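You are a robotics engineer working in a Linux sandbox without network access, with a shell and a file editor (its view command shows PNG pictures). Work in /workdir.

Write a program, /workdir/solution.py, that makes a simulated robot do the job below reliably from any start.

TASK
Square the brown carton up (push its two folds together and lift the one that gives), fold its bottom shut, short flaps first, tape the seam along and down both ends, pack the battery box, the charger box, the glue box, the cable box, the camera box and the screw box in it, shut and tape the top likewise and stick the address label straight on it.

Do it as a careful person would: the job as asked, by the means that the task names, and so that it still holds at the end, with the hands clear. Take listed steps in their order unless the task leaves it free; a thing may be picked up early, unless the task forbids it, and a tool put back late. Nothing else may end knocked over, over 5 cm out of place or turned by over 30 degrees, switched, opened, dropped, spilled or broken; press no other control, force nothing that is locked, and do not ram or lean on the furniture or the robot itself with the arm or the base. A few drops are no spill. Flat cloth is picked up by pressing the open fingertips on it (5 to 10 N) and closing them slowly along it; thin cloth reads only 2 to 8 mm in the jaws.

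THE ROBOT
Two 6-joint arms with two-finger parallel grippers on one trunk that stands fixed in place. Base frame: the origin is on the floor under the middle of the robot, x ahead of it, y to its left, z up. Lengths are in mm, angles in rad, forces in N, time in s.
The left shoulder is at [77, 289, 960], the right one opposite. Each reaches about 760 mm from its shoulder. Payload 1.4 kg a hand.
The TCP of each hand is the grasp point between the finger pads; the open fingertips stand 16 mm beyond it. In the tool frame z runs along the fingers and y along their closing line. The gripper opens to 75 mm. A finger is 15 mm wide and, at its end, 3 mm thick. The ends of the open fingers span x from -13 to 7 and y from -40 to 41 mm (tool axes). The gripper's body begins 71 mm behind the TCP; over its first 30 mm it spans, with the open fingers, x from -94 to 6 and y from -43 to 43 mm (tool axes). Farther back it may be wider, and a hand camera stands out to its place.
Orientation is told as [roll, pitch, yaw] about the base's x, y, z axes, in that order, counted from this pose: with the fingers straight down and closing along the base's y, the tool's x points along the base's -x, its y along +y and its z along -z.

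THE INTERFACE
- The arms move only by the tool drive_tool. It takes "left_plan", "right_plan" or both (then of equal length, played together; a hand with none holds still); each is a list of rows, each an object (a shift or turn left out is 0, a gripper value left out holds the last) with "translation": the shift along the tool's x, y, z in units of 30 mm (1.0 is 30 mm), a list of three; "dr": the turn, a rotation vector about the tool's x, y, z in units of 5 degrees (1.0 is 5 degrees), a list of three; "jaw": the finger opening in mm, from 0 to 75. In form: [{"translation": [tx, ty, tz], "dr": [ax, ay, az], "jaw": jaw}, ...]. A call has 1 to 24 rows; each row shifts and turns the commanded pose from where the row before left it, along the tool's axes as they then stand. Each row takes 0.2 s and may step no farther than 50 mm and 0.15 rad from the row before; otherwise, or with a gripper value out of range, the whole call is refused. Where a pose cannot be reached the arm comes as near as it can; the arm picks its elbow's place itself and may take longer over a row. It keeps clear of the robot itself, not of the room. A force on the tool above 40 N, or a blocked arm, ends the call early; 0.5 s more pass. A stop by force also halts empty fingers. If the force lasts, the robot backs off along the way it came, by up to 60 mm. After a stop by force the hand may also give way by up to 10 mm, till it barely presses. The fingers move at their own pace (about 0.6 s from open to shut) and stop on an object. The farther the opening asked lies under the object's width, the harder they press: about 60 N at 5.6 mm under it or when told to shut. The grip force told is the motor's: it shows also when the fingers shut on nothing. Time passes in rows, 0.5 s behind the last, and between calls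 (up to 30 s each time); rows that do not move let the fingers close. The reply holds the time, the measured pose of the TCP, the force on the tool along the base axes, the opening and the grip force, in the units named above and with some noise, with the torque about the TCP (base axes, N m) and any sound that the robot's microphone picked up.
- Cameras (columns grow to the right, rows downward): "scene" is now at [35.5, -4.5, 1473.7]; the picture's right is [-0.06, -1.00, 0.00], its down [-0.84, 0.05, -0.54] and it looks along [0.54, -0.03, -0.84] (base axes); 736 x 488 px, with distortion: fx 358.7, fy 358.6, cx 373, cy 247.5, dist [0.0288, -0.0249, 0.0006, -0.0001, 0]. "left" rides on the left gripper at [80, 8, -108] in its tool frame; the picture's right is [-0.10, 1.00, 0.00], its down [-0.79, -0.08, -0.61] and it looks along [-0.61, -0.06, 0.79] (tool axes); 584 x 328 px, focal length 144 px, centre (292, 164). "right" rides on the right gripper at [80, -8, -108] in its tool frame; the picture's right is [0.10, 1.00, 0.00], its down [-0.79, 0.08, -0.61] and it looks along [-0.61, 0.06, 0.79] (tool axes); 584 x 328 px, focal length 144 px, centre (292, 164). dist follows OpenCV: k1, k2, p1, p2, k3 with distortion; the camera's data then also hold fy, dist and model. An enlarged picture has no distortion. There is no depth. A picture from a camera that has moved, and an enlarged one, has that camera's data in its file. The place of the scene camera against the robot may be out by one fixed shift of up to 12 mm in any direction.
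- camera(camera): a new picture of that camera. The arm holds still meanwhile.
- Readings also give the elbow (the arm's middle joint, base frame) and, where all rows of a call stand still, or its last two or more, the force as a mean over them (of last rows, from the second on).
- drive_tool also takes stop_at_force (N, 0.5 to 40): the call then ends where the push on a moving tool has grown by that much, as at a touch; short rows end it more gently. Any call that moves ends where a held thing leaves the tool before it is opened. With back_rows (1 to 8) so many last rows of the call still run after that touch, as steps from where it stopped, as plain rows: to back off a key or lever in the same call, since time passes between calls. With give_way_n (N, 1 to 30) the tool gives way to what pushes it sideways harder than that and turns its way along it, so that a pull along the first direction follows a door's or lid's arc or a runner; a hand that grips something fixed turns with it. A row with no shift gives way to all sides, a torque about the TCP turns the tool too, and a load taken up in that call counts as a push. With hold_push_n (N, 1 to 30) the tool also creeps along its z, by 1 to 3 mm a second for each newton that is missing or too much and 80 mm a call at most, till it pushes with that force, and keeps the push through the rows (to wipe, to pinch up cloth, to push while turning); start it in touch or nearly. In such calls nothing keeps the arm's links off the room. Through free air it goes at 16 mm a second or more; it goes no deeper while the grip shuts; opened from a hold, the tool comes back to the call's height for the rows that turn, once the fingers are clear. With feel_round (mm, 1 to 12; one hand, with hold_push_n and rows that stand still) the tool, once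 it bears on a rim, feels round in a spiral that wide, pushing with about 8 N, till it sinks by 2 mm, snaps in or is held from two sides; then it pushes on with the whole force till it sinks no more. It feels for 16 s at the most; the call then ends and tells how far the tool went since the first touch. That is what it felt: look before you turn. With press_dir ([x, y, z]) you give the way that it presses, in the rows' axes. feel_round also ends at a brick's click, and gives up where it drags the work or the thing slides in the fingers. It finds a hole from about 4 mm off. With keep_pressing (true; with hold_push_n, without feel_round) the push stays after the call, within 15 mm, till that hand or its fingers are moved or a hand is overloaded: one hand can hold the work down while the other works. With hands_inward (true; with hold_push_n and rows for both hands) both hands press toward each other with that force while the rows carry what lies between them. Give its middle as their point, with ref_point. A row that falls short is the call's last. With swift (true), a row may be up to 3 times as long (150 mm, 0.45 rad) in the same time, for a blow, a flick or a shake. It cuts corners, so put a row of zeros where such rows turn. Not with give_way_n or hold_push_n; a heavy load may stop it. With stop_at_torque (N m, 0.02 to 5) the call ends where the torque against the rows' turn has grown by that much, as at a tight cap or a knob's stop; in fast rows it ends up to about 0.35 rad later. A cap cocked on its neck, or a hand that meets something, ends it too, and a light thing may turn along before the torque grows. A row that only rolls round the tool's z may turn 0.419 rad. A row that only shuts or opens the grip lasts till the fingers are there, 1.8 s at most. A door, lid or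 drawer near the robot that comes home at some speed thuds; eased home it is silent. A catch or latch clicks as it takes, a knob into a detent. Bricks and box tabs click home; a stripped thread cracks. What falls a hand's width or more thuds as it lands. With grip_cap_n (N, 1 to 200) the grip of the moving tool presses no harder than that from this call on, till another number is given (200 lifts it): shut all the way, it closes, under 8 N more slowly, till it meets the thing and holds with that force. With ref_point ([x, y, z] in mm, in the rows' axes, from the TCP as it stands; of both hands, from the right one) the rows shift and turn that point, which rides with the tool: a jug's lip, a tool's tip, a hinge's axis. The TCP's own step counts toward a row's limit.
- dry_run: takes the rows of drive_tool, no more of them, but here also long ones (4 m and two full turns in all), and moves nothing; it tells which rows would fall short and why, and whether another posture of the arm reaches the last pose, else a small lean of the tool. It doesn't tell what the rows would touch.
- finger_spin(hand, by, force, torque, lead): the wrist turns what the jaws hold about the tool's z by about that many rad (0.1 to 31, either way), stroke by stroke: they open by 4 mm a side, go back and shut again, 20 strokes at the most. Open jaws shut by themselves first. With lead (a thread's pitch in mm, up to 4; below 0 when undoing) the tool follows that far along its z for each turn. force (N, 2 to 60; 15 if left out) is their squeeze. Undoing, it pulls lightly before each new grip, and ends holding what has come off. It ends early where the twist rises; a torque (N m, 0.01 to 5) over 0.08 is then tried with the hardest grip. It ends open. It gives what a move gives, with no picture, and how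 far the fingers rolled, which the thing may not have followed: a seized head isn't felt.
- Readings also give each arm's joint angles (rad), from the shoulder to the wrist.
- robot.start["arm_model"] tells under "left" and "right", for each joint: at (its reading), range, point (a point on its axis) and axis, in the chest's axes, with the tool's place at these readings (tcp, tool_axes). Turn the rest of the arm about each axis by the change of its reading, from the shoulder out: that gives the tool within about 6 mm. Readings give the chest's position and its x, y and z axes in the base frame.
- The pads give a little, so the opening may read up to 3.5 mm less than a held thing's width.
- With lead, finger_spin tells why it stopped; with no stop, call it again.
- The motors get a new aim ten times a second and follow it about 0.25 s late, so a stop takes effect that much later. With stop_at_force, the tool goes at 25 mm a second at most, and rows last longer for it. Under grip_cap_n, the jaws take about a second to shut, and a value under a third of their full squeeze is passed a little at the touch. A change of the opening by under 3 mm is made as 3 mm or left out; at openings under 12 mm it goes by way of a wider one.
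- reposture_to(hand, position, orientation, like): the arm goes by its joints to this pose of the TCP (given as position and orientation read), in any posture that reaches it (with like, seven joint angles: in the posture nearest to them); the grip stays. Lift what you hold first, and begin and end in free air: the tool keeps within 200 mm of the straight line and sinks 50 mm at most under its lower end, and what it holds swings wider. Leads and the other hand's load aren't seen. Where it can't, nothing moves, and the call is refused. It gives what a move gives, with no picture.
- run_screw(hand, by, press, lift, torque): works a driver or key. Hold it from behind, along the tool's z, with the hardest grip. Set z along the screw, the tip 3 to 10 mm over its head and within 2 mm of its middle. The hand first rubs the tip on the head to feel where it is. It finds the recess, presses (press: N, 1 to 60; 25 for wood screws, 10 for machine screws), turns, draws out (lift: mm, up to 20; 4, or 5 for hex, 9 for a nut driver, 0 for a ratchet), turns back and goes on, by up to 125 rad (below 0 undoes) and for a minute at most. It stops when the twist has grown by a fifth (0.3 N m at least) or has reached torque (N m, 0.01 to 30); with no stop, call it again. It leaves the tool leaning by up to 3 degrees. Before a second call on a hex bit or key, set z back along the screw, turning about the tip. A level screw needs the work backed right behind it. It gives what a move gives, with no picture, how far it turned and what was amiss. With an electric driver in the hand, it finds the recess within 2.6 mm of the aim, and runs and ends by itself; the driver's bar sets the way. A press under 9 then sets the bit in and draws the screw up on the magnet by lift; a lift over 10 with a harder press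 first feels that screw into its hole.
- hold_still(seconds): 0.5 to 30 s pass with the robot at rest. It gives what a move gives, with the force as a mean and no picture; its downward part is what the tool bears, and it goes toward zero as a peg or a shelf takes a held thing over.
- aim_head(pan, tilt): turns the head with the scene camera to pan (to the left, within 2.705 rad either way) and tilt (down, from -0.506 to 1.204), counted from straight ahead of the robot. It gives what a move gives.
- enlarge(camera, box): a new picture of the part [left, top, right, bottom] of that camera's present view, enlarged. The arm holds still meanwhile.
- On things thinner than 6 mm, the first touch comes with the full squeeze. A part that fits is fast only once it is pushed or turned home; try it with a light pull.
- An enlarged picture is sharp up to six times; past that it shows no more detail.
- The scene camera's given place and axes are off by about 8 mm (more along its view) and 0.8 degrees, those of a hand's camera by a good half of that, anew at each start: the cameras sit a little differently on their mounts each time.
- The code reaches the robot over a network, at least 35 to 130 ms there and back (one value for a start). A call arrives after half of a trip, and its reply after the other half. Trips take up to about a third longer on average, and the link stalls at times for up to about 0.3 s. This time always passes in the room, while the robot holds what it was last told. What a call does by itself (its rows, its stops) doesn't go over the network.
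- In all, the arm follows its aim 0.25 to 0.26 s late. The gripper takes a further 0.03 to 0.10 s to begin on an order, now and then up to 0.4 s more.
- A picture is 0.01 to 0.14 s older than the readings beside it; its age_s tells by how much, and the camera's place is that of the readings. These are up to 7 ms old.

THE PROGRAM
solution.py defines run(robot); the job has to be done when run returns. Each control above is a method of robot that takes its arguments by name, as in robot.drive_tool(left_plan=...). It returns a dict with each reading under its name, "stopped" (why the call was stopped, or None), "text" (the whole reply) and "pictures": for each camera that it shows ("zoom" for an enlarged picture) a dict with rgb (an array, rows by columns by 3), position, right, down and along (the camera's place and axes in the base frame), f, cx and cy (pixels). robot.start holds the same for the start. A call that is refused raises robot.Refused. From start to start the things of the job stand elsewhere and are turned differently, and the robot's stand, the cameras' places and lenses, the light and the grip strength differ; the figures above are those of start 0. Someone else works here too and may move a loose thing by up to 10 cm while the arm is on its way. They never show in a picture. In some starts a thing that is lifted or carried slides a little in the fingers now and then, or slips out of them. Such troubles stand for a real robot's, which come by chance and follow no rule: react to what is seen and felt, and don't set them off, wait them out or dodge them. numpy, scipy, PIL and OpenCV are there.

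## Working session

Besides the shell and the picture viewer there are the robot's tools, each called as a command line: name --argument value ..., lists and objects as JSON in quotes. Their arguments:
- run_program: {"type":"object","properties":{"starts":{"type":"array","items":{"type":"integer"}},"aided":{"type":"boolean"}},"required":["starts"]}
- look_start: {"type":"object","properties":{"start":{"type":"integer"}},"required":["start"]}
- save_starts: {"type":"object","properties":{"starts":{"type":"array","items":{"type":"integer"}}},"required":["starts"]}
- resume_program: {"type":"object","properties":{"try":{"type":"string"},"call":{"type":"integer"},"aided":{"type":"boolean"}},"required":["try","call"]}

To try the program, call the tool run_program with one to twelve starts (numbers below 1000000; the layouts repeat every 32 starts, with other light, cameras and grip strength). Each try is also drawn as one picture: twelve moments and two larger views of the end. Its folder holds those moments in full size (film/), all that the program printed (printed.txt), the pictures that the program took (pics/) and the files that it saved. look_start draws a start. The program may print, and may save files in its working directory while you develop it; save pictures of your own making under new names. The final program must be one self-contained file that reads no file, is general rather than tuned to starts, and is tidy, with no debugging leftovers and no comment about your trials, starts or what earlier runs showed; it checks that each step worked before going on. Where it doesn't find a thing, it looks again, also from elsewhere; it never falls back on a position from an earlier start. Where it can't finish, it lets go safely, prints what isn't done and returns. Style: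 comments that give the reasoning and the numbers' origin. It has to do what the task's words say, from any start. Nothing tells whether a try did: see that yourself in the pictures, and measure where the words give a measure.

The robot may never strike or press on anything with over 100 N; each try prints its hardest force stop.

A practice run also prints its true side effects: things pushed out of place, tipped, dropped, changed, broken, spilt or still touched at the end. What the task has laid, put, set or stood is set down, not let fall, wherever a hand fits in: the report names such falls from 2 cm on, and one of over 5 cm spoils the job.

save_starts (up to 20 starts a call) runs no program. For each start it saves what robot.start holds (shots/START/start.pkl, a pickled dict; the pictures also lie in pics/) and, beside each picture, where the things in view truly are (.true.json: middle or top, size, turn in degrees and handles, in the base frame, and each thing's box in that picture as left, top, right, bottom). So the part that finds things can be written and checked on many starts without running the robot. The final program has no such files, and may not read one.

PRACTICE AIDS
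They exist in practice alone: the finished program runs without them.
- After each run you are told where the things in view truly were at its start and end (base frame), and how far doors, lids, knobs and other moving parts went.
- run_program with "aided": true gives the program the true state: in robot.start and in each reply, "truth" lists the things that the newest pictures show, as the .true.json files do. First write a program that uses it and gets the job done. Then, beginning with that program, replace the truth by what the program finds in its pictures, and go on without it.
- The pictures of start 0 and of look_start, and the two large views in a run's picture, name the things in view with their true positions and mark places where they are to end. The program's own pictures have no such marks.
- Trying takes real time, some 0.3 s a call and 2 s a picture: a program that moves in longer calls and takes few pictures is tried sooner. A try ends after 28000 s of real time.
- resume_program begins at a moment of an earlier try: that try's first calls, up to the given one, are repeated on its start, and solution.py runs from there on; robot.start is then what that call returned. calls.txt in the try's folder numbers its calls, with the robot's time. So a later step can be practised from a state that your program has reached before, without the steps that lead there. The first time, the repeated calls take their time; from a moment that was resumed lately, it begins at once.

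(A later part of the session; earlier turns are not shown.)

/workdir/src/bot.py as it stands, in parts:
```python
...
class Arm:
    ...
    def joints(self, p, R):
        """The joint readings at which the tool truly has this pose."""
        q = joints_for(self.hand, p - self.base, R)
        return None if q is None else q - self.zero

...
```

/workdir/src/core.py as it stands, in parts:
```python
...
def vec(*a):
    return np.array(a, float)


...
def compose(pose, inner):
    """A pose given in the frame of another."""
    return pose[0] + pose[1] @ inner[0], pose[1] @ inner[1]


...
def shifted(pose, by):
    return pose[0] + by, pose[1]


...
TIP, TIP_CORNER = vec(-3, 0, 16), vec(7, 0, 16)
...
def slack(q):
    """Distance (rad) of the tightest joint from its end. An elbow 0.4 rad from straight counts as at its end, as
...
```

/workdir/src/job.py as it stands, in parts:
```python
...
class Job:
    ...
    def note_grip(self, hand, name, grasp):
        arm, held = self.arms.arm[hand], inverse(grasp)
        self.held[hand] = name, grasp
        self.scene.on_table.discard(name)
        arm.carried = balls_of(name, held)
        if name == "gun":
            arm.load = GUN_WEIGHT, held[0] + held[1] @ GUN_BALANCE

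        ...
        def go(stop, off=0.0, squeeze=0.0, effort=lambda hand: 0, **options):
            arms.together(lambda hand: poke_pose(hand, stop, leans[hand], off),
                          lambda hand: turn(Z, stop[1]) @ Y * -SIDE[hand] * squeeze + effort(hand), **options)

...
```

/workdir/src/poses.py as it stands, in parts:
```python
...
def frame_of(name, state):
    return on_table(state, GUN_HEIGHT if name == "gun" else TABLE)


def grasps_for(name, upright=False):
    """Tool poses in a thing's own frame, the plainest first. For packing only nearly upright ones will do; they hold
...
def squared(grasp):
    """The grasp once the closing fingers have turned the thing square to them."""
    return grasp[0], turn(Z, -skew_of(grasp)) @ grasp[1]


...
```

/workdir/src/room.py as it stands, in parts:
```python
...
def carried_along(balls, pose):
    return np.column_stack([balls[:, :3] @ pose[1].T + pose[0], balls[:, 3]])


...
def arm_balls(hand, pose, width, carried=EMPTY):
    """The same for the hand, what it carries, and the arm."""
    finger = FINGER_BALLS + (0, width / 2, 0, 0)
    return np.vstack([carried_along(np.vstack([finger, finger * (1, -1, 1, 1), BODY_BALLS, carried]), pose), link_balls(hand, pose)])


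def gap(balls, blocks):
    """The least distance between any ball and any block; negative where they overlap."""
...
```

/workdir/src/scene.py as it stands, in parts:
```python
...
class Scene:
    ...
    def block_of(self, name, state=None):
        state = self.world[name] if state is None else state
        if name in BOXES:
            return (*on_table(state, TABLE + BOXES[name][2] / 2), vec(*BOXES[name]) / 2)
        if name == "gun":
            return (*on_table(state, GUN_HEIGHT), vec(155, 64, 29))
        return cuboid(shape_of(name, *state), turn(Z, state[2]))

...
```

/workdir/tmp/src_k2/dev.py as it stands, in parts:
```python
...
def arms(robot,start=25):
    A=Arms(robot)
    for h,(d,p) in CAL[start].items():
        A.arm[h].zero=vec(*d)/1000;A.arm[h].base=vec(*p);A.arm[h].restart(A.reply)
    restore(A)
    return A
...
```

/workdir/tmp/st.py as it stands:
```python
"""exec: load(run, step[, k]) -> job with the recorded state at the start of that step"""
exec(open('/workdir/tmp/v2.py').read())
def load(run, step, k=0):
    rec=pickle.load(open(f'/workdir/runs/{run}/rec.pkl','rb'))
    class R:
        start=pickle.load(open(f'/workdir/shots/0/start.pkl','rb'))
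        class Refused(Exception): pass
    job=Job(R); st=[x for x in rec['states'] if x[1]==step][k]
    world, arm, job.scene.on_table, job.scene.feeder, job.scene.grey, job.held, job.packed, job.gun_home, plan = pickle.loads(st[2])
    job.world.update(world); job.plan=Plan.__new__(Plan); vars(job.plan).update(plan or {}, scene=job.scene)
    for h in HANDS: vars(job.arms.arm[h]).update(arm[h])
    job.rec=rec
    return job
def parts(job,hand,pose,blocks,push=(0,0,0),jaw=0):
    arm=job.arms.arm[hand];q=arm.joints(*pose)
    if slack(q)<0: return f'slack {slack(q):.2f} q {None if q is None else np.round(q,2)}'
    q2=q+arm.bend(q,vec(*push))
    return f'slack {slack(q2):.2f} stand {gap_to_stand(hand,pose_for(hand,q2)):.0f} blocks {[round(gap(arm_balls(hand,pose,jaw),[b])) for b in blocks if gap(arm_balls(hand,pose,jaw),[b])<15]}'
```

```bash
cd /workdir; cat > tmp/c1.py <<'E'
exec(open('/workdir/tmp/st.py').read())
np.set_printoptions(precision=0,suppress=True,linewidth=200)
job=load('102_start0','make room')
w=job.world
for n,s in dict(charger=(329,379,-90),screw=(402,380,-90),cable=(338,289,0),battery=(344.5,15.9,-77.2)).items(): w[n]=vec(*s)
grasps=grasps_for('battery')
arm=job.arms.arm['left']
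paths=[]
job.arms.play=lambda p,**k: paths.append(p['left'])
for g in grasps:
    p0=shifted(compose(frame_of('battery',w['battery']),g),55*Z)
    p1=shifted(compose(frame_of('battery',vec(476,365,-90)),squared(g)),55*Z)
    if np.linalg.norm(p0[0]+p0[1]@TIP-(345,16,800))>4 or arm.joints(*p0) is None or slack(arm.joints(*p0))<0 or slack(arm.joints(*p1))<0: continue
    arm.q=arm.joints(*p0); arm.goal=p0
    job.note_grip('left','battery',squared(g))
    try: job.scene.go('left',p1)
    except Failed as e: print(e); continue
    P=paths[-1]; print(len(P), np.round(np.degrees(arm.q)), np.round(np.degrees(arm.joints(*p1))))
    print('  ',[ (int(p[0][1]),int(carried_along(arm.carried,p)[:,2].min()), int(gap(arm_balls('left',p,51,arm.carried),[job.scene.block_of('camera')]))) for p in P])
E
OMP_NUM_THREADS=1 python3 -W ignore tmp/c1.py; grep -n 'def balls_of' -A12 src/*.py | cut -d- -f3-
```

```text
18 [ 49.  42.  84.  51.  91. -28.] [ -3.  37.  92.  47.  91. -93.]
   [(34, 804, 165), (51, 804, 145), (68, 804, 125), (86, 804, 106), (104, 804, 88), (123, 804, 72), (142, 804, 58), (162, 804, 46), (182, 804, 35), (202, 804, 33), (222, 804, 33), (243, 804, 33), (264, 804, 33), (285, 804, 33), (305, 804, 33), (326, 804, 33), (347, 804, 40), (368, 804, 53)]
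18 [ 49.  42.  84.  51.  91. -28.] [ -3.  37.  92.  47.  91. -93.]
   [(34, 804, 165), (51, 804, 145), (68, 804, 125), (86, 804, 106), (104, 804, 88), (123, 804, 72), (142, 804, 58), (162, 804, 46), (182, 804, 35), (202, 804, 33), (222, 804, 33), (243, 804, 33), (264, 804, 33), (285, 804, 33), (305, 804, 33), (326, 804, 33), (347, 804, 40), (368, 804, 53)]
18 [ 47.  34.  97.  38.  86. -30.] [ -8.  38.  90.  51.  81. -98.]
   [(37, 803, 165), (53, 803, 145), (70, 803, 125), (88, 803, 106), (107, 803, 88), (125, 803, 72), (145, 803, 58), (164, 803, 47), (184, 803, 36), (204, 803, 34), (225, 803, 34), (246, 803, 33), (266, 803, 33), (287, 803, 32), (308, 803, 32), (329, 803, 33), (350, 803, 40), (370, 804, 53)]
18 [ 51.  52.  68.  66.  96. -26.] [  1.  38.  93.  46. 101. -89.]
   [(31, 803, 165), (47, 803, 145), (64, 802, 126), (82, 802, 107), (100, 802, 88), (119, 802, 72), (138, 802, 58), (158, 802, 45), (178, 802, 33), (198, 802, 31), (219, 802, 31), (240, 802, 31), (261, 802, 32), (282, 802, 32), (303, 802, 32), (323, 803, 33), (344, 803, 40), (365, 804, 53)]
18 [ 44.  27. 109.  25.  81. -31.] [ -12.   40.   87.   55.   72. -103.]
   [(39, 803, 159), (55, 802, 145), (73, 801, 125), (90, 801, 106), (109, 800, 88), (127, 800, 72), (147, 800, 58), (166, 800, 46), (186, 800, 36), (207, 800, 33), (227, 800, 33), (248, 800, 31), (269, 800, 31), (290, 801, 30), (311, 801, 31), (332, 802, 32), (352, 803, 39), (373, 804, 53)]
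18 [ 52.  65.  48.  83. 100. -23.] [  5.  40.  93.  46. 111. -84.]
   [(28, 802, 165), (43, 802, 146), (60, 801, 127), (77, 800, 108), (95, 800, 90), (114, 799, 74), (133, 799, 60), (153, 799, 44), (173, 799, 32), (193, 799, 28), (214, 799, 28), (235, 799, 28), (257, 800, 30), (278, 800, 30), (299, 801, 32), (320, 802, 32), (341, 803, 39), (362, 804, 53)]
18 [ 52.  39.  90.  44. 100. -25.] [ -3.  30. 105.  33.  91. -93.]
   [(34, 803, 165), (50, 803, 145), (67, 803, 125), (85, 803, 106), (104, 803, 88), (122, 803, 71), (142, 803, 57), (161, 803, 46), (182, 803, 35), (202, 803, 32), (222, 803, 32), (243, 803, 32), (264, 803, 32), (285, 803, 32), (306, 803, 33), (326, 803, 33), (347, 803, 40), (368, 804, 53)]
18 [ 52.  39.  90.  44. 100. -25.] [ -3.  30. 105.  33.  91. -93.]
   [(34, 803, 165), (50, 803, 145), (67, 803, 125), (85, 803, 106), (104, 803, 88), (122, 803, 71), (142, 803, 57), (161, 803, 46), (182, 803, 35), (202, 803, 32), (222, 803, 32), (243, 803, 32), (264, 803, 32), (285, 803, 32), (306, 803, 33), (326, 803, 33), (347, 803, 40), (368, 804, 53)]
18 [ 50.  31. 103.  31.  95. -26.] [ -8.  30. 103.  36.  80. -98.]
   [(36, 803, 165), (53, 803, 144), (70, 802, 125), (88, 802, 106), (107, 802, 87), (126, 802, 71), (145, 802, 57), (165, 801, 46), (185, 801, 36), (205, 801, 33), (226, 801, 32), (246, 801, 32), (267, 802, 32), (288, 802, 32), (308, 802, 32), (329, 803, 33), (350, 803, 40), (370, 803, 53)]
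18 [ 54.  48.  76.  59. 104. -23.] [  1.  31. 105.  32. 102. -88.]
   [(30, 803, 165), (47, 803, 145), (64, 802, 126), (81, 802, 107), (99, 801, 89), (118, 801, 72), (137, 801, 58), (157, 801, 45), (177, 801, 33), (198, 801, 30), (219, 801, 30), (239, 801, 30), (260, 801, 31), (281, 801, 31), (302, 802, 32), (323, 802, 33), (344, 803, 40), (365, 804, 53)]
18 [ 48.  24. 115.  17.  90. -27.] [ -13.   33.   99.   42.   70. -104.]
   [(39, 802, 165), (56, 801, 144), (73, 801, 124), (91, 800, 105), (109, 799, 87), (128, 799, 70), (148, 798, 56), (167, 798, 45), (187, 798, 35), (208, 798, 32), (228, 798, 32), (249, 798, 29), (270, 799, 30), (290, 799, 29), (311, 800, 30), (332, 801, 31), (352, 802, 39), (373, 804, 53)]
18 [ 55.  59.  58.  75. 107. -21.] [  6.  34. 104.  33. 112. -84.]
   [(27, 802, 165), (42, 801, 146), (59, 800, 127), (76, 799, 108), (94, 799, 91), (113, 798, 74), (132, 798, 61), (152, 798, 44), (172, 798, 32), (193, 798, 27), (214, 798, 27), (235, 798, 28), (256, 799, 29), (278, 799, 30), (299, 800, 31), (320, 801, 32), (341, 802, 39), (362, 804, 53)]
18 [ 46.  47.  76.  59.  84. -32.] [ -3.  46.  78.  62.  92. -93.]
   [(35, 803, 165), (51, 803, 145), (68, 803, 125), (86, 803, 106), (104, 802, 88), (123, 802, 71), (142, 802, 57), (162, 802, 45), (182, 802, 34), (202, 803, 32), (222, 803, 32), (243, 803, 32), (264, 803, 32), (284, 803, 32), (305, 803, 32), (326, 803, 33), (347, 803, 40), (368, 804, 53)]
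18 [ 46.  47.  76.  59.  84. -32.] [ -3.  46.  78.  62.  92. -93.]
   [(35, 803, 165), (51, 803, 145), (68, 803, 125), (86, 803, 106), (104, 802, 88), (123, 802, 71), (142, 802, 57), (162, 802, 45), (182, 802, 34), (202, 803, 32), (222, 803, 32), (243, 803, 32), (264, 803, 32), (284, 803, 32), (305, 803, 32), (326, 803, 33), (347, 803, 40), (368, 804, 53)]
18 [ 43.  39.  89.  46.  78. -34.] [ -7.  47.  75.  65.  82. -97.]
   [(37, 803, 165), (53, 803, 145), (70, 802, 126), (88, 802, 107), (106, 802, 89), (125, 802, 73), (144, 802, 59), (164, 802, 46), (184, 802, 35), (204, 802, 33), (224, 802, 33), (245, 802, 32), (266, 802, 32), (287, 802, 31), (308, 803, 32), (329, 803, 32), (350, 803, 39), (370, 804, 53)]
18 [ 48.  57.  59.  74.  88. -29.] [  1.  46.  80.  61. 101. -89.]
   [(32, 803, 165), (48, 802, 145), (65, 802, 125), (83, 801, 106), (101, 801, 88), (120, 801, 71), (139, 801, 56), (159, 801, 44), (179, 801, 32), (199, 801, 30), (220, 801, 30), (240, 801, 30), (261, 801, 31), (282, 802, 31), (303, 802, 32), (324, 802, 32), (344, 803, 39), (365, 804, 53)]
18 [ 41.  32. 101.  33.  72. -36.] [ -11.   48.   72.   69.   73. -102.]
   [(39, 803, 147), (55, 802, 134), (72, 801, 124), (89, 801, 107), (107, 800, 90), (126, 800, 74), (145, 800, 60), (165, 800, 46), (185, 800, 35), (206, 800, 33), (226, 800, 33), (247, 800, 31), (268, 801, 31), (289, 801, 30), (310, 802, 31), (331, 802, 32), (352, 803, 39), (373, 804, 53)]
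18 [ 47.  43.  82.  52.  91. -10.] [ -3.  37.  93.  47.  91. -93.]
   [(35, 804, 168), (52, 804, 146), (70, 804, 125), (88, 804, 104), (107, 804, 85), (126, 804, 67), (145, 804, 52), (165, 804, 41), (185, 804, 35), (205, 804, 33), (226, 804, 33), (246, 804, 33), (267, 804, 33), (287, 804, 33), (307, 804, 33), (327, 804, 33), (348, 804, 40), (367, 804, 53)]
18 [ 47.  43.  82.  52.  91. -10.] [ -3.  37.  93.  47.  91. -93.]
   [(35, 804, 168), (52, 804, 146), (70, 804, 125), (88, 804, 104), (107, 804, 85), (126, 804, 67), (145, 804, 52), (165, 804, 41), (185, 804, 35), (205, 804, 33), (226, 804, 33), (246, 804, 33), (267, 804, 33), (287, 804, 33), (307, 804, 33), (327, 804, 33), (348, 804, 40), (367, 804, 53)]
18 [ 46.  34.  97.  37.  90. -10.] [ -8.  37.  91.  50.  81. -98.]
   [(37, 803, 167), (54, 803, 145), (72, 803, 124), (91, 802, 104), (110, 802, 84), (129, 802, 67), (148, 802, 52), (168, 802, 42), (188, 802, 36), (208, 802, 34), (229, 802, 34), (249, 802, 33), (269, 802, 32), (290, 802, 32), (310, 803, 32), (330, 803, 33), (350, 803, 40), (370, 804, 53)]
18 [48. 54. 64. 69. 93. -9.] [  1.  38.  93.  46. 101. -89.]
   [(32, 803, 168), (49, 802, 147), (66, 802, 126), (85, 801, 105), (103, 801, 85), (122, 801, 67), (142, 800, 51), (161, 800, 40), (182, 800, 32), (202, 800, 29), (222, 800, 29), (243, 801, 30), (263, 801, 31), (284, 801, 31), (304, 802, 32), (325, 802, 33), (345, 803, 40), (365, 803, 53)]
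19 [ 45.  26. 111.  21.  87. -11.] [ -12.   39.   88.   55.   72. -103.]
   [(38, 802, 167), (55, 801, 146), (71, 800, 126), (89, 799, 107), (107, 799, 88), (125, 798, 71), (143, 798, 57), (162, 798, 46), (181, 798, 38), (200, 798, 34), (219, 798, 34), (239, 798, 31), (258, 798, 31), (277, 799, 28), (297, 799, 29), (316, 800, 30), (335, 801, 32), (354, 802, 40), (372, 804, 53)]
18 [ 51.  42.  84.  50. 100.  -6.] [ -3.  30. 106.  33.  91. -93.]
   [(33, 803, 167), (51, 803, 146), (68, 803, 125), (87, 803, 104), (106, 803, 84), (125, 803, 66), (144, 802, 51), (164, 802, 40), (184, 802, 33), (205, 802, 31), (225, 802, 31), (246, 802, 31), (266, 802, 32), (286, 802, 32), (307, 802, 33), (327, 803, 33), (347, 803, 40), (366, 803, 53)]
18 [ 51.  42.  84.  50. 100.  -6.] [ -3.  30. 106.  33.  91. -93.]
   [(33, 803, 167), (51, 803, 146), (68, 803, 125), (87, 803, 104), (106, 803, 84), (125, 803, 66), (144, 802, 51), (164, 802, 40), (184, 802, 33), (205, 802, 31), (225, 802, 31), (246, 802, 31), (266, 802, 32), (286, 802, 32), (307, 802, 33), (327, 803, 33), (347, 803, 40), (366, 803, 53)]
19 [50. 33. 99. 34. 99. -7.] [ -8.  30. 104.  36.  80. -98.]
   [(35, 803, 168), (52, 803, 147), (69, 802, 127), (86, 802, 107), (104, 801, 88), (123, 801, 71), (141, 801, 55), (160, 801, 44), (179, 800, 37), (198, 800, 33), (217, 800, 33), (236, 800, 31), (255, 801, 31), (275, 801, 31), (294, 801, 32), (313, 802, 32), (332, 802, 33), (350, 803, 41), (369, 804, 53)]
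18 [ 51.  53.  67.  66. 101.  -6.] [  1.  31. 105.  32. 102. -88.]
   [(30, 803, 168), (47, 802, 147), (64, 801, 126), (82, 801, 105), (101, 800, 86), (120, 800, 67), (139, 799, 52), (159, 799, 40), (179, 799, 32), (200, 799, 28), (221, 799, 28), (241, 799, 29), (262, 800, 31), (283, 800, 31), (303, 801, 32), (324, 802, 33), (344, 802, 40), (364, 804, 53)]
19 [ 50.  25. 112.  19.  98.  -7.] [ -13.   32.  100.   42.   70. -104.]
   [(37, 802, 167), (54, 801, 146), (71, 800, 125), (89, 799, 106), (107, 798, 87), (125, 797, 69), (144, 796, 54), (163, 796, 43), (182, 795, 36), (201, 795, 33), (220, 795, 32), (239, 795, 28), (258, 796, 28), (277, 796, 27), (296, 797, 28), (315, 799, 29), (334, 800, 31), (353, 802, 40), (371, 803, 53)]
18 [ 52.  68.  43.  86. 102.  -5.] [  6.  35. 104.  33. 112. -84.]
   [(26, 802, 169), (42, 800, 148), (58, 799, 128), (75, 798, 108), (93, 797, 89), (112, 796, 71), (132, 795, 56), (152, 795, 44), (172, 795, 31), (193, 795, 25), (214, 795, 24), (236, 796, 25), (257, 796, 27), (278, 797, 29), (299, 799, 31), (320, 800, 32), (341, 802, 39), (361, 803, 53)]
18 [ 44.  45.  79.  55.  83. -14.] [ -3.  46.  78.  62.  92. -93.]
   [(36, 803, 168), (53, 803, 146), (71, 802, 125), (89, 802, 105), (108, 802, 85), (127, 802, 67), (146, 802, 52), (166, 802, 41), (186, 802, 34), (206, 802, 31), (226, 802, 31), (247, 802, 31), (267, 802, 31), (288, 802, 31), (308, 803, 32), (328, 803, 32), (348, 803, 40), (368, 804, 53)]
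18 [ 44.  45.  79.  55.  83. -14.] [ -3.  46.  78.  62.  92. -93.]
   [(36, 803, 168), (53, 803, 146), (71, 802, 125), (89, 802, 105), (108, 802, 85), (127, 802, 67), (146, 802, 52), (166, 802, 41), (186, 802, 34), (206, 802, 31), (226, 802, 31), (247, 802, 31), (267, 802, 31), (288, 802, 31), (308, 803, 32), (328, 803, 32), (348, 803, 40), (368, 804, 53)]
18 [ 42.  36.  94.  40.  80. -15.] [ -7.  46.  76.  65.  82. -97.]
   [(38, 803, 167), (55, 802, 146), (73, 802, 125), (91, 801, 105), (109, 801, 85), (129, 801, 68), (148, 801, 53), (168, 801, 43), (188, 801, 36), (208, 801, 33), (228, 801, 33), (249, 801, 32), (269, 801, 31), (290, 802, 31), (310, 802, 31), (331, 803, 32), (351, 803, 40), (371, 804, 53)]
18 [ 44.  57.  60.  72.  85. -12.] [  1.  46.  80.  60. 101. -89.]
   [(34, 802, 169), (51, 801, 147), (69, 801, 126), (87, 800, 105), (105, 799, 85), (125, 799, 66), (144, 799, 50), (164, 799, 38), (184, 799, 31), (204, 799, 28), (224, 799, 28), (244, 799, 28), (265, 800, 30), (285, 801, 30), (305, 801, 31), (326, 802, 32), (346, 803, 39), (366, 804, 53)]
18 [ 41.  28. 107.  25.  77. -15.] [ -12.   48.   74.   69.   73. -102.]
   [(40, 802, 166), (56, 801, 145), (74, 800, 124), (92, 799, 104), (111, 798, 85), (130, 798, 68), (149, 797, 54), (169, 797, 44), (189, 797, 35), (210, 797, 33), (230, 798, 32), (251, 798, 30), (272, 799, 29), (292, 799, 28), (313, 800, 29), (333, 801, 31), (353, 802, 39), (373, 804, 53)]
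18 [ 50.  41.  87.  50.  91. -47.] [ -3.  38.  92.  48.  91. -93.]
   [(33, 804, 166), (49, 804, 147), (66, 804, 129), (83, 804, 111), (101, 804, 94), (120, 804, 77), (139, 804, 60), (158, 804, 45), (178, 804, 35), (198, 804, 33), (219, 804, 33), (240, 804, 33), (261, 804, 33), (282, 804, 33), (304, 804, 33), (325, 804, 33), (346, 804, 40), (367, 804, 53)]
18 [ 50.  41.  87.  50.  91. -47.] [ -3.  38.  92.  48.  91. -93.]
   [(33, 804, 166), (49, 804, 147), (66, 804, 129), (83, 804, 111), (101, 804, 94), (120, 804, 77), (139, 804, 60), (158, 804, 45), (178, 804, 35), (198, 804, 33), (219, 804, 33), (240, 804, 33), (261, 804, 33), (282, 804, 33), (304, 804, 33), (325, 804, 33), (346, 804, 40), (367, 804, 53)]
18 [ 47.  34.  97.  40.  84. -49.] [ -8.  38.  90.  51.  81. -98.]
   [(36, 803, 163), (52, 803, 148), (68, 803, 129), (86, 803, 111), (103, 803, 94), (122, 803, 78), (141, 803, 60), (160, 803, 45), (180, 803, 36), (201, 803, 33), (221, 803, 33), (242, 803, 33), (263, 803, 33), (285, 803, 32), (306, 803, 32), (327, 803, 33), (349, 803, 40), (370, 804, 53)]
18 [ 53.  48.  76.  61.  98. -43.] [  1.  38.  93.  46. 101. -89.]
   [(31, 803, 166), (46, 803, 148), (63, 803, 129), (80, 803, 111), (98, 803, 94), (117, 803, 77), (136, 802, 59), (155, 802, 44), (175, 802, 35), (196, 802, 31), (216, 802, 31), (237, 803, 32), (258, 803, 32), (280, 803, 32), (301, 803, 32), (322, 803, 33), (344, 803, 40), (365, 804, 53)]
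18 [ 43.  29. 105.  31.  75. -52.] [ -12.   40.   86.   56.   72. -103.]
   [(38, 803, 140), (54, 803, 129), (70, 802, 121), (88, 802, 111), (105, 802, 94), (124, 802, 78), (143, 802, 60), (162, 802, 45), (182, 802, 36), (203, 802, 33), (223, 802, 33), (244, 802, 32), (266, 802, 32), (287, 802, 31), (308, 802, 32), (330, 803, 32), (351, 803, 39), (372, 804, 53)]
18 [ 56.  57.  62.  73. 104. -39.] [  5.  40.  93.  46. 111. -84.]
   [(27, 803, 167), (43, 802, 148), (59, 802, 130), (76, 802, 112), (94, 801, 95), (113, 801, 77), (132, 801, 59), (151, 801, 44), (172, 801, 34), (192, 801, 30), (213, 801, 30), (234, 801, 30), (255, 801, 31), (277, 802, 31), (298, 802, 32), (320, 802, 32), (341, 803, 39), (362, 804, 53)]
18 [ 33.  26. 117.  25.  73. 117.] [-22.  48.  78.  58.  73.  67.]
   [(31, 803, 139), (45, 803, 126), (60, 802, 115), (77, 802, 105), (94, 802, 99), (112, 801, 83), (130, 801, 65), (150, 801, 50), (170, 801, 39), (190, 801, 33), (212, 801, 32), (233, 801, 31), (255, 802, 31), (277, 802, 31), (300, 802, 31), (322, 803, 32), (345, 803, 39), (367, 804, 53)]
18 [ 53.  35.  97.  39.  98. -44.] [ -4.  30. 105.  33.  91. -93.]
   [(34, 803, 167), (50, 803, 148), (66, 803, 130), (84, 803, 111), (102, 803, 94), (120, 803, 78), (139, 803, 60), (159, 803, 45), (179, 803, 35), (199, 803, 32), (220, 803, 32), (241, 803, 32), (262, 803, 32), (283, 803, 32), (304, 803, 32), (326, 803, 33), (347, 803, 40), (368, 804, 53)]
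18 [ 53.  35.  97.  39.  98. -44.] [ -4.  30. 105.  33.  91. -93.]
   [(34, 803, 167), (50, 803, 148), (66, 803, 130), (84, 803, 111), (102, 803, 94), (120, 803, 78), (139, 803, 60), (159, 803, 45), (179, 803, 35), (199, 803, 32), (220, 803, 32), (241, 803, 32), (262, 803, 32), (283, 803, 32), (304, 803, 32), (326, 803, 33), (347, 803, 40), (368, 804, 53)]
18 [ 50.  29. 106.  29.  90. -46.] [ -8.  31. 103.  37.  80. -98.]
   [(36, 803, 167), (52, 803, 148), (69, 803, 129), (86, 803, 111), (104, 803, 94), (123, 802, 78), (142, 802, 61), (161, 802, 46), (181, 802, 36), (202, 802, 33), (222, 802, 32), (243, 802, 32), (264, 802, 32), (286, 803, 32), (307, 803, 32), (328, 803, 33), (350, 803, 40), (371, 804, 53)]
18 [ 56.  42.  86.  50. 105. -41.] [  1.  31. 105.  32. 102. -89.]
   [(31, 803, 167), (47, 803, 149), (63, 803, 130), (80, 802, 112), (98, 802, 95), (117, 802, 77), (136, 802, 60), (156, 802, 45), (176, 802, 35), (196, 802, 31), (217, 802, 31), (238, 802, 31), (259, 802, 32), (280, 802, 32), (302, 803, 32), (323, 803, 33), (344, 803, 40), (366, 804, 53)]
18 [ 35.  34. 100.  46.  78. 117.] [-17.  52.  70.  68.  84.  73.]
   [(28, 803, 154), (43, 803, 142), (58, 803, 131), (75, 803, 115), (92, 803, 99), (110, 803, 81), (128, 803, 64), (148, 803, 49), (168, 803, 38), (188, 803, 33), (209, 803, 33), (231, 803, 32), (252, 803, 32), (274, 803, 32), (297, 803, 32), (319, 803, 32), (341, 803, 39), (363, 804, 53)]
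18 [ 46.  24. 115.  19.  82. -48.] [ -13.   33.   98.   42.   70. -104.]
   [(39, 803, 146), (55, 802, 134), (71, 802, 124), (89, 801, 111), (106, 801, 93), (125, 801, 77), (144, 801, 61), (164, 800, 45), (184, 800, 35), (204, 800, 33), (225, 800, 32), (246, 801, 31), (267, 801, 32), (288, 801, 31), (309, 802, 31), (331, 802, 32), (352, 803, 39), (373, 804, 53)]
18 [ 59.  51.  74.  62. 111. -38.] [  5.  34. 104.  32. 112. -84.]
   [(28, 803, 168), (43, 802, 150), (60, 802, 131), (77, 801, 113), (95, 801, 96), (113, 801, 77), (132, 800, 59), (152, 800, 44), (172, 800, 34), (193, 800, 30), (213, 800, 30), (235, 801, 30), (256, 801, 31), (277, 801, 31), (299, 802, 32), (320, 802, 32), (342, 803, 39), (363, 804, 53)]
18 [ 31.  33. 106.  38.  70. 112.] [-21.  56.  65.  72.  76.  69.]
   [(31, 803, 135), (45, 803, 122), (60, 803, 112), (77, 802, 103), (94, 802, 98), (112, 802, 81), (131, 802, 64), (150, 802, 49), (170, 802, 38), (191, 802, 33), (212, 802, 32), (234, 802, 32), (255, 802, 32), (277, 802, 31), (300, 802, 31), (322, 803, 32), (344, 803, 39), (366, 803, 53)]
18 [ 48.  47.  75.  61.  86. -49.] [ -3.  46.  78.  62.  92. -93.]
   [(33, 803, 165), (49, 803, 147), (66, 803, 128), (83, 803, 110), (101, 803, 93), (119, 803, 77), (138, 803, 59), (158, 803, 44), (178, 803, 35), (198, 803, 32), (218, 803, 32), (239, 803, 32), (260, 803, 32), (281, 803, 32), (303, 803, 32), (324, 803, 33), (345, 803, 40), (366, 803, 53)]
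18 [ 48.  47.  75.  61.  86. -49.] [ -3.  46.  78.  62.  92. -93.]
   [(33, 803, 165), (49, 803, 147), (66, 803, 128), (83, 803, 110), (101, 803, 93), (119, 803, 77), (138, 803, 59), (158, 803, 44), (178, 803, 35), (198, 803, 32), (218, 803, 32), (239, 803, 32), (260, 803, 32), (281, 803, 32), (303, 803, 32), (324, 803, 33), (345, 803, 40), (366, 803, 53)]
18 [ 45.  41.  86.  52.  78. -53.] [ -7.  47.  75.  66.  82. -97.]
   [(36, 803, 158), (51, 803, 147), (68, 803, 129), (85, 803, 111), (103, 803, 94), (121, 803, 77), (140, 803, 60), (160, 803, 45), (179, 803, 35), (200, 803, 33), (220, 803, 33), (241, 803, 32), (262, 803, 32), (284, 803, 32), (305, 803, 32), (326, 803, 33), (348, 803, 40), (369, 804, 53)]
18 [ 51.  55.  63.  72.  92. -45.] [  1.  46.  80.  61. 101. -89.]
   [(30, 803, 165), (46, 803, 146), (63, 803, 128), (80, 802, 110), (98, 802, 93), (117, 802, 77), (136, 802, 59), (155, 802, 44), (175, 802, 34), (195, 802, 31), (216, 802, 31), (237, 802, 31), (258, 802, 32), (279, 803, 32), (300, 803, 32), (322, 803, 33), (343, 803, 40), (364, 804, 53)]
18 [ 41.  36.  94.  44.  70. -57.] [ -11.   49.   71.   69.   73. -102.]
   [(38, 803, 134), (53, 803, 124), (70, 803, 117), (87, 802, 112), (104, 802, 95), (123, 802, 77), (142, 802, 60), (161, 802, 45), (181, 802, 36), (201, 802, 33), (222, 802, 33), (243, 802, 32), (264, 802, 32), (286, 802, 31), (307, 803, 32), (329, 803, 32), (350, 803, 39), (371, 804, 53)]
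18 [ 53.  66.  46.  86.  98. -41.] [  5.  47.  81.  59. 111. -84.]
   [(27, 803, 165), (43, 802, 147), (59, 802, 128), (76, 801, 111), (94, 801, 94), (112, 801, 77), (131, 801, 59), (151, 800, 44), (171, 800, 34), (192, 801, 30), (212, 801, 30), (234, 801, 30), (255, 801, 31), (276, 801, 31), (298, 802, 32), (319, 802, 32), (340, 803, 39), (361, 803, 53)]
src/poses.py:67:def balls_of(name, pose):
    """Balls that cover a box or the gun at this pose."""
    if name == "gun":
        balls = np.array([(*ROLL, 56), (*ROLLER, 14), (*(ROLL + ROLLER) / 2, 30), (-110, HANDLE_Y, 0, 17), (-142, HANDLE_Y, 0, 17)])
    else:
        length, width, height = BOXES[name]
        balls = np.array([(x * (length - height), y * (width - height), height, height) for x in (-1, 0, 1) for y in (-1, 1)]) / 2
    return carried_along(balls, pose)


def hand_for(name):
    return "right" if name == "gun" else "left"
```

```bash
cd /workdir; grep '^\[\(39[0-9]\|40[0-9]\|41[0-9]\|42[0-4]\)' runs/102_start15/log.txt | cut -c1-165; sed -n 474,588p src/job.py
```

```text
[390  692]   m5 r:[334 -25 912] lag[ 3 10  5] P[ 4 -4 -1] w22  rip | roller [-13 143  -5] g-61 skew1 in [438.0, -115.0, 921.0] -47.0
[391  694]   m3 r:[341 -20 898] lag[3 4 2] P[ 4 -4 -1] w22  rip | roller [ -7 145 -20] g-59 skew1 in [438.0, -115.0, 921.0] -47.0
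[392  695]   m4 r:[342 -18 874] lag[3 2 1] P[ 4 -4 -1] w22  rip | roller [ -6 143 -43] g-60 skew1 in [438.0, -115.0, 921.0] -47.0
[393  697]   m5 r:[324   1 874] lag[3 1 1] P[0 0 0] w22  | roller [ -7 166 -44] g-47 skew1 in [438.0, -115.0, 921.0] -47.0
[394  699]   m8 r:[312  15 872] lag[ 3 -1  0] P[0 0 0] w22  | roller [ -6 183 -47] g-27 skew1 in [438.0, -115.0, 921.0] -47.0
[395  702]   m10 r:[312  14 983] lag[ 2 -1  2] P[0 0 0] w22  snap | roller [ -6 184  64] g-27 skew1 in [438.0, -115.0, 921.0] -47.0
[396  703]   m5 l:[459 -18 971] lag[ 1  1 -3] P[0 0 0] w0  | roller [ -6 183  64] g-27 skew1 in [438.0, -115.0, 921.0] -47.0
[397  709]  m23 l:[149 542 984] lag[2 1 0] P[0 0 0] w0  | roller [ -8 185  65] g-26 skew1 in [438.0, -115.0, 921.0] -47.0
[397  709]  > put right [ 389.8 -692.5   19.5]
[398  715]   m24 r:[337 -99 975] lag[ 204 -592 -151] P[0 0 0] w22 
[399  721]   m24 r:[ 518 -249  994] lag[  22 -442 -170] P[0 0 0] w22 
[400  726]   m24 r:[ 536 -691  890] lag[  4  -1 -66] P[0 0 0] w22 
[401  727]   m3 r:[ 539 -697  829] lag[ 1  6 -5] P[0 0 0] w22 
[402  729]   m4 r:[ 538 -695  785] lag[ 3  3 -2] P[0 0 0] w22 
[403  730]   m1 r:[ 538 -692  780] lag[2 0 3] P[0 0 0] w22 
[404  730]   m1 r:[ 540 -689  780] lag[ 0 -3  3] P[0 0 0] w22 
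[405  732]   m4 r:[ 543 -692  780] lag[ -2   1 -13] P[0 0 0] w22 
[406  733]   m1 r:[ 338 -730  745] lag[-1  0 -9] P[0 0 0] w38 
[407  735]   m4 r:[ 340 -730  788] lag[-3  0  3] P[0 0 0] w38 
[408  735]   FIT gun 0.49 [408] [ 387.5 -694.3   20.5] | true [388.0, -689.0, 769.0] 21.0 tilt 0 @408
[408  735]   FIT gun 0.46 [408] [ 388.3 -688.8   23.6] | true [388.0, -689.0, 769.0] 21.0 tilt 0 @408
[408  735]   FIT gun 0.28 [408] [ 384.1 -688.8   11. ] | true [388.0, -689.0, 769.0] 21.0 tilt 0 @408
[408  735]   FIT gun 0.27 [408] [ 397.3 -703.8   41.5] | true [388.0, -689.0, 769.0] 21.0 tilt 0 @408
[408  735]   FIT gun 0.26 [408] [ 381.3 -681.8   -0. ] | true [388.0, -689.0, 769.0] 21.0 tilt 0 @408
[408  735]   FIT gun 0.26 [408] [ 400.5 -705.5   47.5] | true [388.0, -689.0, 769.0] 21.0 tilt 0 @408
[408  735]   FIT gun 0.23 [408] [ 379.9 -676.8   -7.3] | true [388.0, -689.0, 769.0] 21.0 tilt 0 @408
[408  735]   FIT gun 0.24 [408] [ 408.6 -708.7   60.4] | true [388.0, -689.0, 769.0] 21.0 tilt 0 @408
[408  735]   FIT gun 0.23 [408] [ 379.8 -666.7  -22.4] | true [388.0, -689.0, 769.0] 21.0 tilt 0 @408
[409  738]  m14 r:[ 154 -562  978] lag[-3 20  6] P[0 0 0] w21 
[410  738]  FIT carton 0.94 [410] [ 432.4 -110.6   45.4   89.6   90.    88.6   90.    85.9    0.     0.     0.     0.     1. ] | true inside [429.0, -110.0, 921.0] -
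[410  738]  FIT carton 0.73 [410] [ 432.4 -110.7   45.4   89.6   90.    57.9   90.    53.4    0.     0.     0.     0.     1. ] | true inside [429.0, -110.0, 921.0] -
[410  738]  FIT carton 0.70 [410] [ 432.5 -110.8   45.4   89.7   90.    58.4   90.    23.4    0.     0.     0.     0.     1. ] | true inside [429.0, -110.0, 921.0] -
[410  738]  FIT carton 0.67 [410] [ 432.3 -110.7   45.4   89.6   90.    58.6   90.    -0.3    0.     0.     0.     0.     1. ] | true inside [429.0, -110.0, 921.0] -
[410  738]  FIT carton 0.74 [410] [ 432.7 -110.7   45.4   89.7   90.    29.6   90.    53.2    0.     0.     0.     0.     1. ] | true inside [429.0, -110.0, 921.0] -
[410  738]  FIT carton 0.70 [410] [ 432.8 -110.8   45.4   89.7   90.    29.6   90.    23.2    0.     0.     0.     0.     1. ] | true inside [429.0, -110.0, 921.0] -
[410  738]  FIT carton 0.67 [410] [ 432.6 -110.6   45.4   89.6   90.    29.6   90.    -0.2    0.     0.     0.     0.     1. ] | true inside [429.0, -110.0, 921.0] -
[410  738]  FIT carton 0.60 [410] [ 433.1 -110.8   45.4   89.8   90.     0.    90.    53.3    0.     0.     0.     0.     1. ] | true inside [429.0, -110.0, 921.0] -
[410  738]  FIT carton 0.57 [410] [ 433.2 -110.8   45.4   89.8   90.     0.    90.    23.     0.     0.     0.     0.     1. ] | true inside [429.0, -110.0, 921.0] -
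[410  738]  FIT carton 0.56 [410] [ 433.  -110.7   45.4   89.7   90.     0.    90.    -0.2    0.     0.     0.     0.     1. ] | true inside [429.0, -110.0, 921.0] -
[414  744]  m18 r:[ 526 -417  929] lag[0 0 0] P[0 0 0] w0 
[414  744]  EXC tape Failed('a move was cut short (stopped in row 13 (right hand): the held thing left the tool; the commanded pose is now the measured one)')
[414  744] > back_off
[415  746]  m3 l:[149 540 983] lag[0 0 0] P[0 0 0] w0 r:[ 526 -416  929] lag[ 0 -1  0] P[0 0 0] w0 
[416  746]  m1 l:[149 540 983] lag[0 0 0] P[0 0 0] w0 
[417  748]  m6 r:[ 503 -427  987] lag[0 1 2] P[0 0 0] w0 
[417  748] > tape
[418  751]  m13 r:[ 151 -543  984] lag[0 0 0] P[0 0 0] w0 
[419  751]  FIT carton 0.93 [419] [ 432.4 -110.8   45.4   89.6   90.    88.5   90.    87.3    0.     0.     0.     0.     1. ] | true inside [429.0, -110.0, 921.0] -
[419  751]  FIT carton 0.73 [419] [ 432.3 -111.    45.4   89.7   90.    57.5   90.    53.4    0.     0.     0.     0.     1. ] | true inside [429.0, -110.0, 921.0] -
[419  751]  FIT carton 0.69 [419] [ 432.3 -111.    45.4   89.7   90.    57.3   90.    23.4    0.     0.     0.     0.     1. ] | true inside [429.0, -110.0, 921.0] -
[419  751]  FIT carton 0.67 [419] [ 432.2 -110.9   45.4   89.6   90.    57.4   90.     0.     0.     0.     0.     0.     1. ] | true inside [429.0, -110.0, 921.0] -
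[419  751]  FIT carton 0.74 [419] [ 432.7 -111.    45.4   89.7   90.    29.7   90.    53.2    0.     0.     0.     0.     1. ] | true inside [429.0, -110.0, 921.0] -
[419  751]  FIT carton 0.70 [419] [ 432.8 -111.    45.4   89.7   90.    29.7   90.    23.1    0.     0.     0.     0.     1. ] | true inside [429.0, -110.0, 921.0] -
[419  751]  FIT carton 0.67 [419] [ 432.6 -110.9   45.4   89.7   90.    29.6   90.    -0.1    0.     0.     0.     0.     1. ] | true inside [429.0, -110.0, 921.0] -
[419  751]  FIT carton 0.61 [419] [ 433.  -111.    45.4   89.8   90.     0.    90.    55.1    0.     0.     0.     0.     1. ] | true inside [429.0, -110.0, 921.0] -
[419  751]  FIT carton 0.58 [419] [ 433.  -111.    45.4   89.8   90.     0.    90.    23.     0.     0.     0.     0.     1. ] | true inside [429.0, -110.0, 921.0] -
[419  751]  FIT carton 0.56 [419] [ 432.9 -110.9   45.4   89.7   90.     0.    90.     0.1    0.     0.     0.     0.     1. ] | true inside [429.0, -110.0, 921.0] -
[420  751]  FIT carton 0.92 [420] [ 432.5 -110.8   45.4   89.6   90.    88.5   90.    87.5    0.     0.     0.     0.     1. ] | true inside [429.0, -110.0, 921.0] -
[420  751]  FIT carton 0.73 [420] [ 432.4 -110.9   45.4   89.7   90.    57.3   90.    53.3    0.     0.     0.     0.     1. ] | true inside [429.0, -110.0, 921.0] -
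[420  751]  FIT carton 0.69 [420] [ 432.5 -111.    45.4   89.7   90.    57.1   90.    23.4    0.     0.     0.     0.     1. ] | true inside [429.0, -110.0, 921.0] -
[420  751]  FIT carton 0.67 [420] [ 432.3 -110.9   45.4   89.6   90.    57.4   90.    -0.     0.     0.     0.     0.     1. ] | true inside [429.0, -110.0, 921.0] -
[420  751]  FIT carton 0.74 [420] [ 432.8 -110.9   45.4   89.7   90.    29.6   90.    53.2    0.     0.     0.     0.     1. ] | true inside [429.0, -110.0, 921.0] -
[420  751]  FIT carton 0.70 [420] [ 432.8 -111.    45.4   89.7   90.    29.6   90.    23.2    0.     0.     0.     0.     1. ] | true inside [429.0, -110.0, 921.0] -
[420  751]  FIT carton 0.67 [420] [ 432.7 -110.9   45.4   89.7   90.    29.6   90.    -0.2    0.     0.     0.     0.     1. ] | true inside [429.0, -110.0, 921.0] -
[420  751]  FIT carton 0.61 [420] [ 433.1 -111.    45.4   89.7   90.     0.    90.    55.1    0.     0.     0.     0.     1. ] | true inside [429.0, -110.0, 921.0] -
[420  751]  FIT carton 0.57 [420] [ 433.1 -111.    45.4   89.8   90.     0.    90.    23.     0.     0.     0.     0.     1. ] | true inside [429.0, -110.0, 921.0] -
[420  751]  FIT carton 0.56 [420] [ 433.  -110.9   45.4   89.7   90.     0.    90.     0.1    0.     0.     0.     0.     1. ] | true inside [429.0, -110.0, 921.0] -
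[422  757]  m18 r:[ 603 -236  934] lag[ 0 -1 -4] P[0 0 0] w0 
[424  762]  m19 r:[ 151 -539  981] lag[ 1 -3  3] P[0 0 0] w0 
[424  762]  TAPE True
[424  762] ===== stand it upright
    def see_gun_in_hand(self):
        if not self.holds("right"):
            raise Failed("the tape gun was lost")
        views = [self.scene.look("right"), self.scene.look_closer("slip")]
        if not self.scene.locate("slip", views, (3, 1, 3, 2, 6, 3), play=15):
            raise Failed("the tape gun does not sit in the hand as it should")
        held = gun_in_hand(self.world["slip"])
        self.note_grip("right", "gun", inverse(held))
        self.arms.arm["right"].point = held[0] + held[1] @ ROLLER
        return held

    def shut_long_flaps(self, place, top):
        """The open left fingers come down astride the seam and close in as the flaps go down."""
        arms = self.arms
        arms.arm["left"].point = TIP_CORNER
        self.scene.go("left", straddle_pose(place, top, 75), jaw=75)
        self.confirm_carton()
        arms.settle("left", within=2, tries=2)
        arms.line("left", straddle_pose(place, top, 44), step=10, jaw=68)
        if self.carton[self.flaps(short=False)].min() < 80:
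            for above, jaw, force in ((32, 58, 5), (18, 48, 9)):
                arms.line("left", straddle_pose(place, top, above), push=-force * Z, step=6, jaw=jaw, rows=2)
        arms.bear("left", straddle_pose(place, top, 0), HOLD_PUSH, step=6, jaw=42)
        if arms.spot("left")[2] > top + 13:
            raise Failed("the long flaps do not go down")
        self.expect(self.flaps(short=False), 89)

    def lay_tape(self):
        """Up the far right end wall, along the seam and down the other end, never leaving the card: tape holds only
        where the roller has pressed it, and is cut some 80 mm beyond the last such place. The soft hold lets the
        carton slide a little, so both edges are found by feel."""
        arms, scene, place, top = self.arms, self.scene, self.carton[:3], TOP[self.tipped]
        K, held, aside = turn(Z, place[2]), inverse(self.held["right"][1]), 0.0

        def roll(along, height, pitch, push=(0, 0), step=7):
            nonlocal aside
            arms.line("right", taping_pose(place, held, along, height, pitch, aside), push=K @ vec(0, *push), step=step, swing=4)
            if not self.holds("right"):
                raise Failed("the tape gun was lost")
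            off, along, height = K.T @ (arms.spot("right") - vec(*place[:2], 0))
            aside = np.clip(aside - 0.5 * off, -14, 14)
            return along, height

        scene.go("right", taping_pose(place, held, -190, top - 20, 25))
        self.shut_long_flaps(place, top)
        roll(-160, top - 55, 25, step=15)
        held = self.see_gun_in_hand()
        roll(-150, top - 55, 25)
        arms.settle("right", within=3)
        wall, _ = roll(-135, top - 55, 25, (5.5, 0), step=4)
        wall, _ = roll(min(wall, -130), top - 21, 25, (5.5, 0))
        # The arm yields 8 mm a newton, and the roller would shoot that far past the edge: so it eases off first.
        for up in range(-10, 24, 5):
            along, _ = roll(wall, top + up, 25, (2, 0))
            if along > wall + 10:
                break
        _, height = roll(max(along, wall + 18), top + 10, 25, (0, -6))
        for along in (60, 105):
            _, height = roll(wall + along, height, 20, (1, -6))
        # The tape now holds the flaps; the left hand makes way and holds the carton by the far flap.
        arms.shift("left", 40 * Z, push=0 * Z, step=10)
        arms.arm["left"].point = TIP
        scene.go("left", pin_pose(place, top, 30), jaw=0, but=["carton"])
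        arms.bear("left", pin_pose(place, top, -4), HOLD_PUSH, step=6)
        for along, pitch in ((140, 10), (175, 0), (205, -25), (235, -50)):
            _, height = roll(wall + along, height, pitch, (1, -6))
        for beyond in range(245, 285, 4):
            along, lower = roll(wall + beyond, height, -55, (1, -4))
            if lower < height - 8:
                break
        along, _ = roll(along, lower - 5, -58, (-5.5, -1))
        along, _ = roll(along, top - 30, -58, (-5.5, -1))
        for down in (1, 3, 4):
            along, height = roll(along, top - 55, -58, (-5.5, -down))
            if height < top - 48:
                break
        roll(along + 25, top - 55, -45)
        roll(along + 42, top - 58, -25)
        roll(along + 42, top + 55, -25, step=12)
        arms.shift("left", vec(0, 30, 40), push=0 * Z, step=12)

    def lay_gun_down(self):
        """Where it was taken, unless the hand can hardly get there any more with the hold that it now has."""
        if self.holds("right"):
            place, grasp = self.world["gun"], self.held["right"][1]
            if self.plan.grasp_room("gun", place, grasp, self.scene.blocks("gun")) < 0:
                place = self.plan.parking("gun", grasp)[0]
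            self.put("right", place)

    def tape(self):
        self.check_carton()
        if not self.tape_laid:
            if distance(self.carton, self.plan.taping) > 14:
                self.lay_gun_down()
                self.move_to(self.plan.taping)
            if self.carton[self.flaps(short=False)].min() < 35:
                self.lay_gun_down()
                self.fold_flaps()
                self.move_to(self.plan.taping)
            if not self.holds("right"):
                self.world["slip"] = np.zeros(6)
                self.fetch("gun")
                self.check_carton()
            self.lay_tape()
            self.tape_laid = True
        self.scene.rest("left")
        self.lay_gun_down()
        self.check_carton()
        taped, self.tape_laid = self.scene.sees_tape(TOP[self.tipped]), False
        if not taped:
            raise Failed("the tape does not run along the seam and down both ends")
        self.expect(self.flaps(short=False), 90)

    # ---- packing
```

```bash
cd /workdir; grep 'FIT gun\|FIT slip' runs/102_start15/log.txt | cut -c1-140 | awk '$5>0.4 || $4>0.4' | head -20; cat tmp/rf.py | head -30
```

```text
[  6    9]  FIT gun 0.90 [6] [ 545.  -563.6    0.4] | true None
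[ 42   79]  FIT gun 0.95 [7] [ 560.8 -601.5    2. ] | true None
[ 84  148]    FIT gun 0.70 [84] [ 573.2 -602.     3.1] | true [562.0, -601.0, 769.0] 2.0 tilt 0 @84
[ 86  150]    FIT gun 0.71 [86] [ 574.7 -600.3    3.3] | true [562.0, -601.0, 769.0] 2.0 tilt 0 @86
[100  167]    FIT gun 0.45 [100] [ 402.  -715.7    5. ] | true [389.0, -714.0, 769.0] 6.0 tilt 0 @100
[100  167]    FIT gun 0.29 [100] [ 408.  -717.7   15.4] | true [389.0, -714.0, 769.0] 6.0 tilt 0 @100
[100  167]    FIT gun 0.27 [100] [ 405.3 -705.7   -3.7] | true [389.0, -714.0, 769.0] 6.0 tilt 0 @100
[100  167]    FIT gun 0.27 [100] [ 412.8 -723.3   26.1] | true [389.0, -714.0, 769.0] 6.0 tilt 0 @100
[100  167]    FIT gun 0.29 [100] [ 404.  -698.8  -14.7] | true [389.0, -714.0, 769.0] 6.0 tilt 0 @100
[100  167]    FIT gun 0.26 [100] [ 418.7 -726.3   34.2] | true [389.0, -714.0, 769.0] 6.0 tilt 0 @100
[100  167]    FIT gun 0.25 [100] [ 404.3 -692.   -25.2] | true [389.0, -714.0, 769.0] 6.0 tilt 0 @100
[100  167]    FIT gun 0.29 [100] [ 423.2 -730.8   44.6] | true [389.0, -714.0, 769.0] 6.0 tilt 0 @100
[100  167]    FIT gun 0.25 [100] [ 405.1 -686.6  -33.4] | true [389.0, -714.0, 769.0] 6.0 tilt 0 @100
[295  547]   FIT gun 0.45 [295] [ 386.4 -718.4    4.9] | true [389.0, -714.0, 769.0] 6.0 tilt 0 @295
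[295  547]   FIT gun 0.35 [295] [ 390.7 -714.6    9.2] | true [389.0, -714.0, 769.0] 6.0 tilt 0 @295
[295  547]   FIT gun 0.50 [295] [ 389.8 -713.8    7.5] | true [389.0, -714.0, 769.0] 6.0 tilt 0 @295
[295  547]   FIT gun 0.22 [295] [ 400.4 -734.1   29.7] | true [389.0, -714.0, 769.0] 6.0 tilt 0 @295
[295  547]   FIT gun 0.25 [295] [ 387.  -698.8  -15.6] | true [389.0, -714.0, 769.0] 6.0 tilt 0 @295
[295  547]   FIT gun 0.31 [295] [ 399.7 -727.4   33.2] | true [389.0, -714.0, 769.0] 6.0 tilt 0 @295
[295  547]   FIT gun 0.26 [295] [ 387.4 -693.1  -24.3] | true [389.0, -714.0, 769.0] 6.0 tilt 0 @295
"""rf.py RUN:CALL ... : redo the recorded fits at those calls with the present code, and draw them"""
exec(open('/workdir/tmp/v2.py').read())
import glob
def rec(run):
    d=glob.glob(f'/workdir/runs/{run}*')[0];return d,pickle.load(open(d+'/rec.pkl','rb'))
def view_of(d,R,n):
    v=View.__new__(View);vars(v).update(R['views'][n]);f=sorted((x for x in glob.glob(f'{d}/pics/*.png') if '/000_' not in x),key=lambda x:int(x.split('/')[-1].split('_')[0]))[list(R['views']).index(n)]
    v.rgb=cv2.imread(f)[:,:,::-1].astype(np.float32);v.balance(R['grey'][v.name]);return v
def drawfit(v,names,w,s=1):
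    im=cv2.resize(v.rgb[:,:,::-1].astype(np.uint8),None,fx=s,fy=s,interpolation=cv2.INTER_CUBIC)
    for n in names:
        if n=='fingers' and v.name=='scene': continue
        sh=v.shape(n,w)
        for p in v.outline(sh,w)[1]:
            if np.isfinite(p).all() and abs(p).max()<5000: cv2.circle(im,(int(p[0]*s),int(p[1]*s)),1,(255,0,255),-1)
        for p in v.edges(sh,w,4)[2]: cv2.circle(im,(int(p[0]*s),int(p[1]*s)),1,(0,255,0),-1)
    return im
def tile(ims,cols=2,W=760):
    ims=[cv2.resize(im,(W,int(im.shape[0]*W/im.shape[1])),interpolation=cv2.INTER_AREA) for im in ims];ims+=[ims[0]*0]*(-len(ims)%cols);rows=[]
    for i in range(0,len(ims),cols):
        H=max(im.shape[0] for im in ims[i:i+cols]);rows.append(np.hstack([np.pad(im,((0,H-im.shape[0]),(0,0),(0,0))) for im in ims[i:i+cols]]))
    cv2.imwrite('/workdir/tmp/t.png',np.vstack(rows))
if __name__=='__main__':
    ims=[]
    for a in sys.argv[1:]:
        run,n=a.split(':');d,R=rec(run)
        _,w,vs,names,free,plays,share,after=[f for f in R['fits'] if f[0]==int(n)][0]
        V=[view_of(d,R,k) for k in vs];sh=fit(w,V,names,free,plays);print(a,names,'%.2f was %.2f'%(sh,share),[w[k] for k in free])
        ims+=[drawfit(v,names,w,2) for v in V]
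    tile(ims,2 if len(ims)<5 else 3,560 if len(ims)<5 else 420)
```

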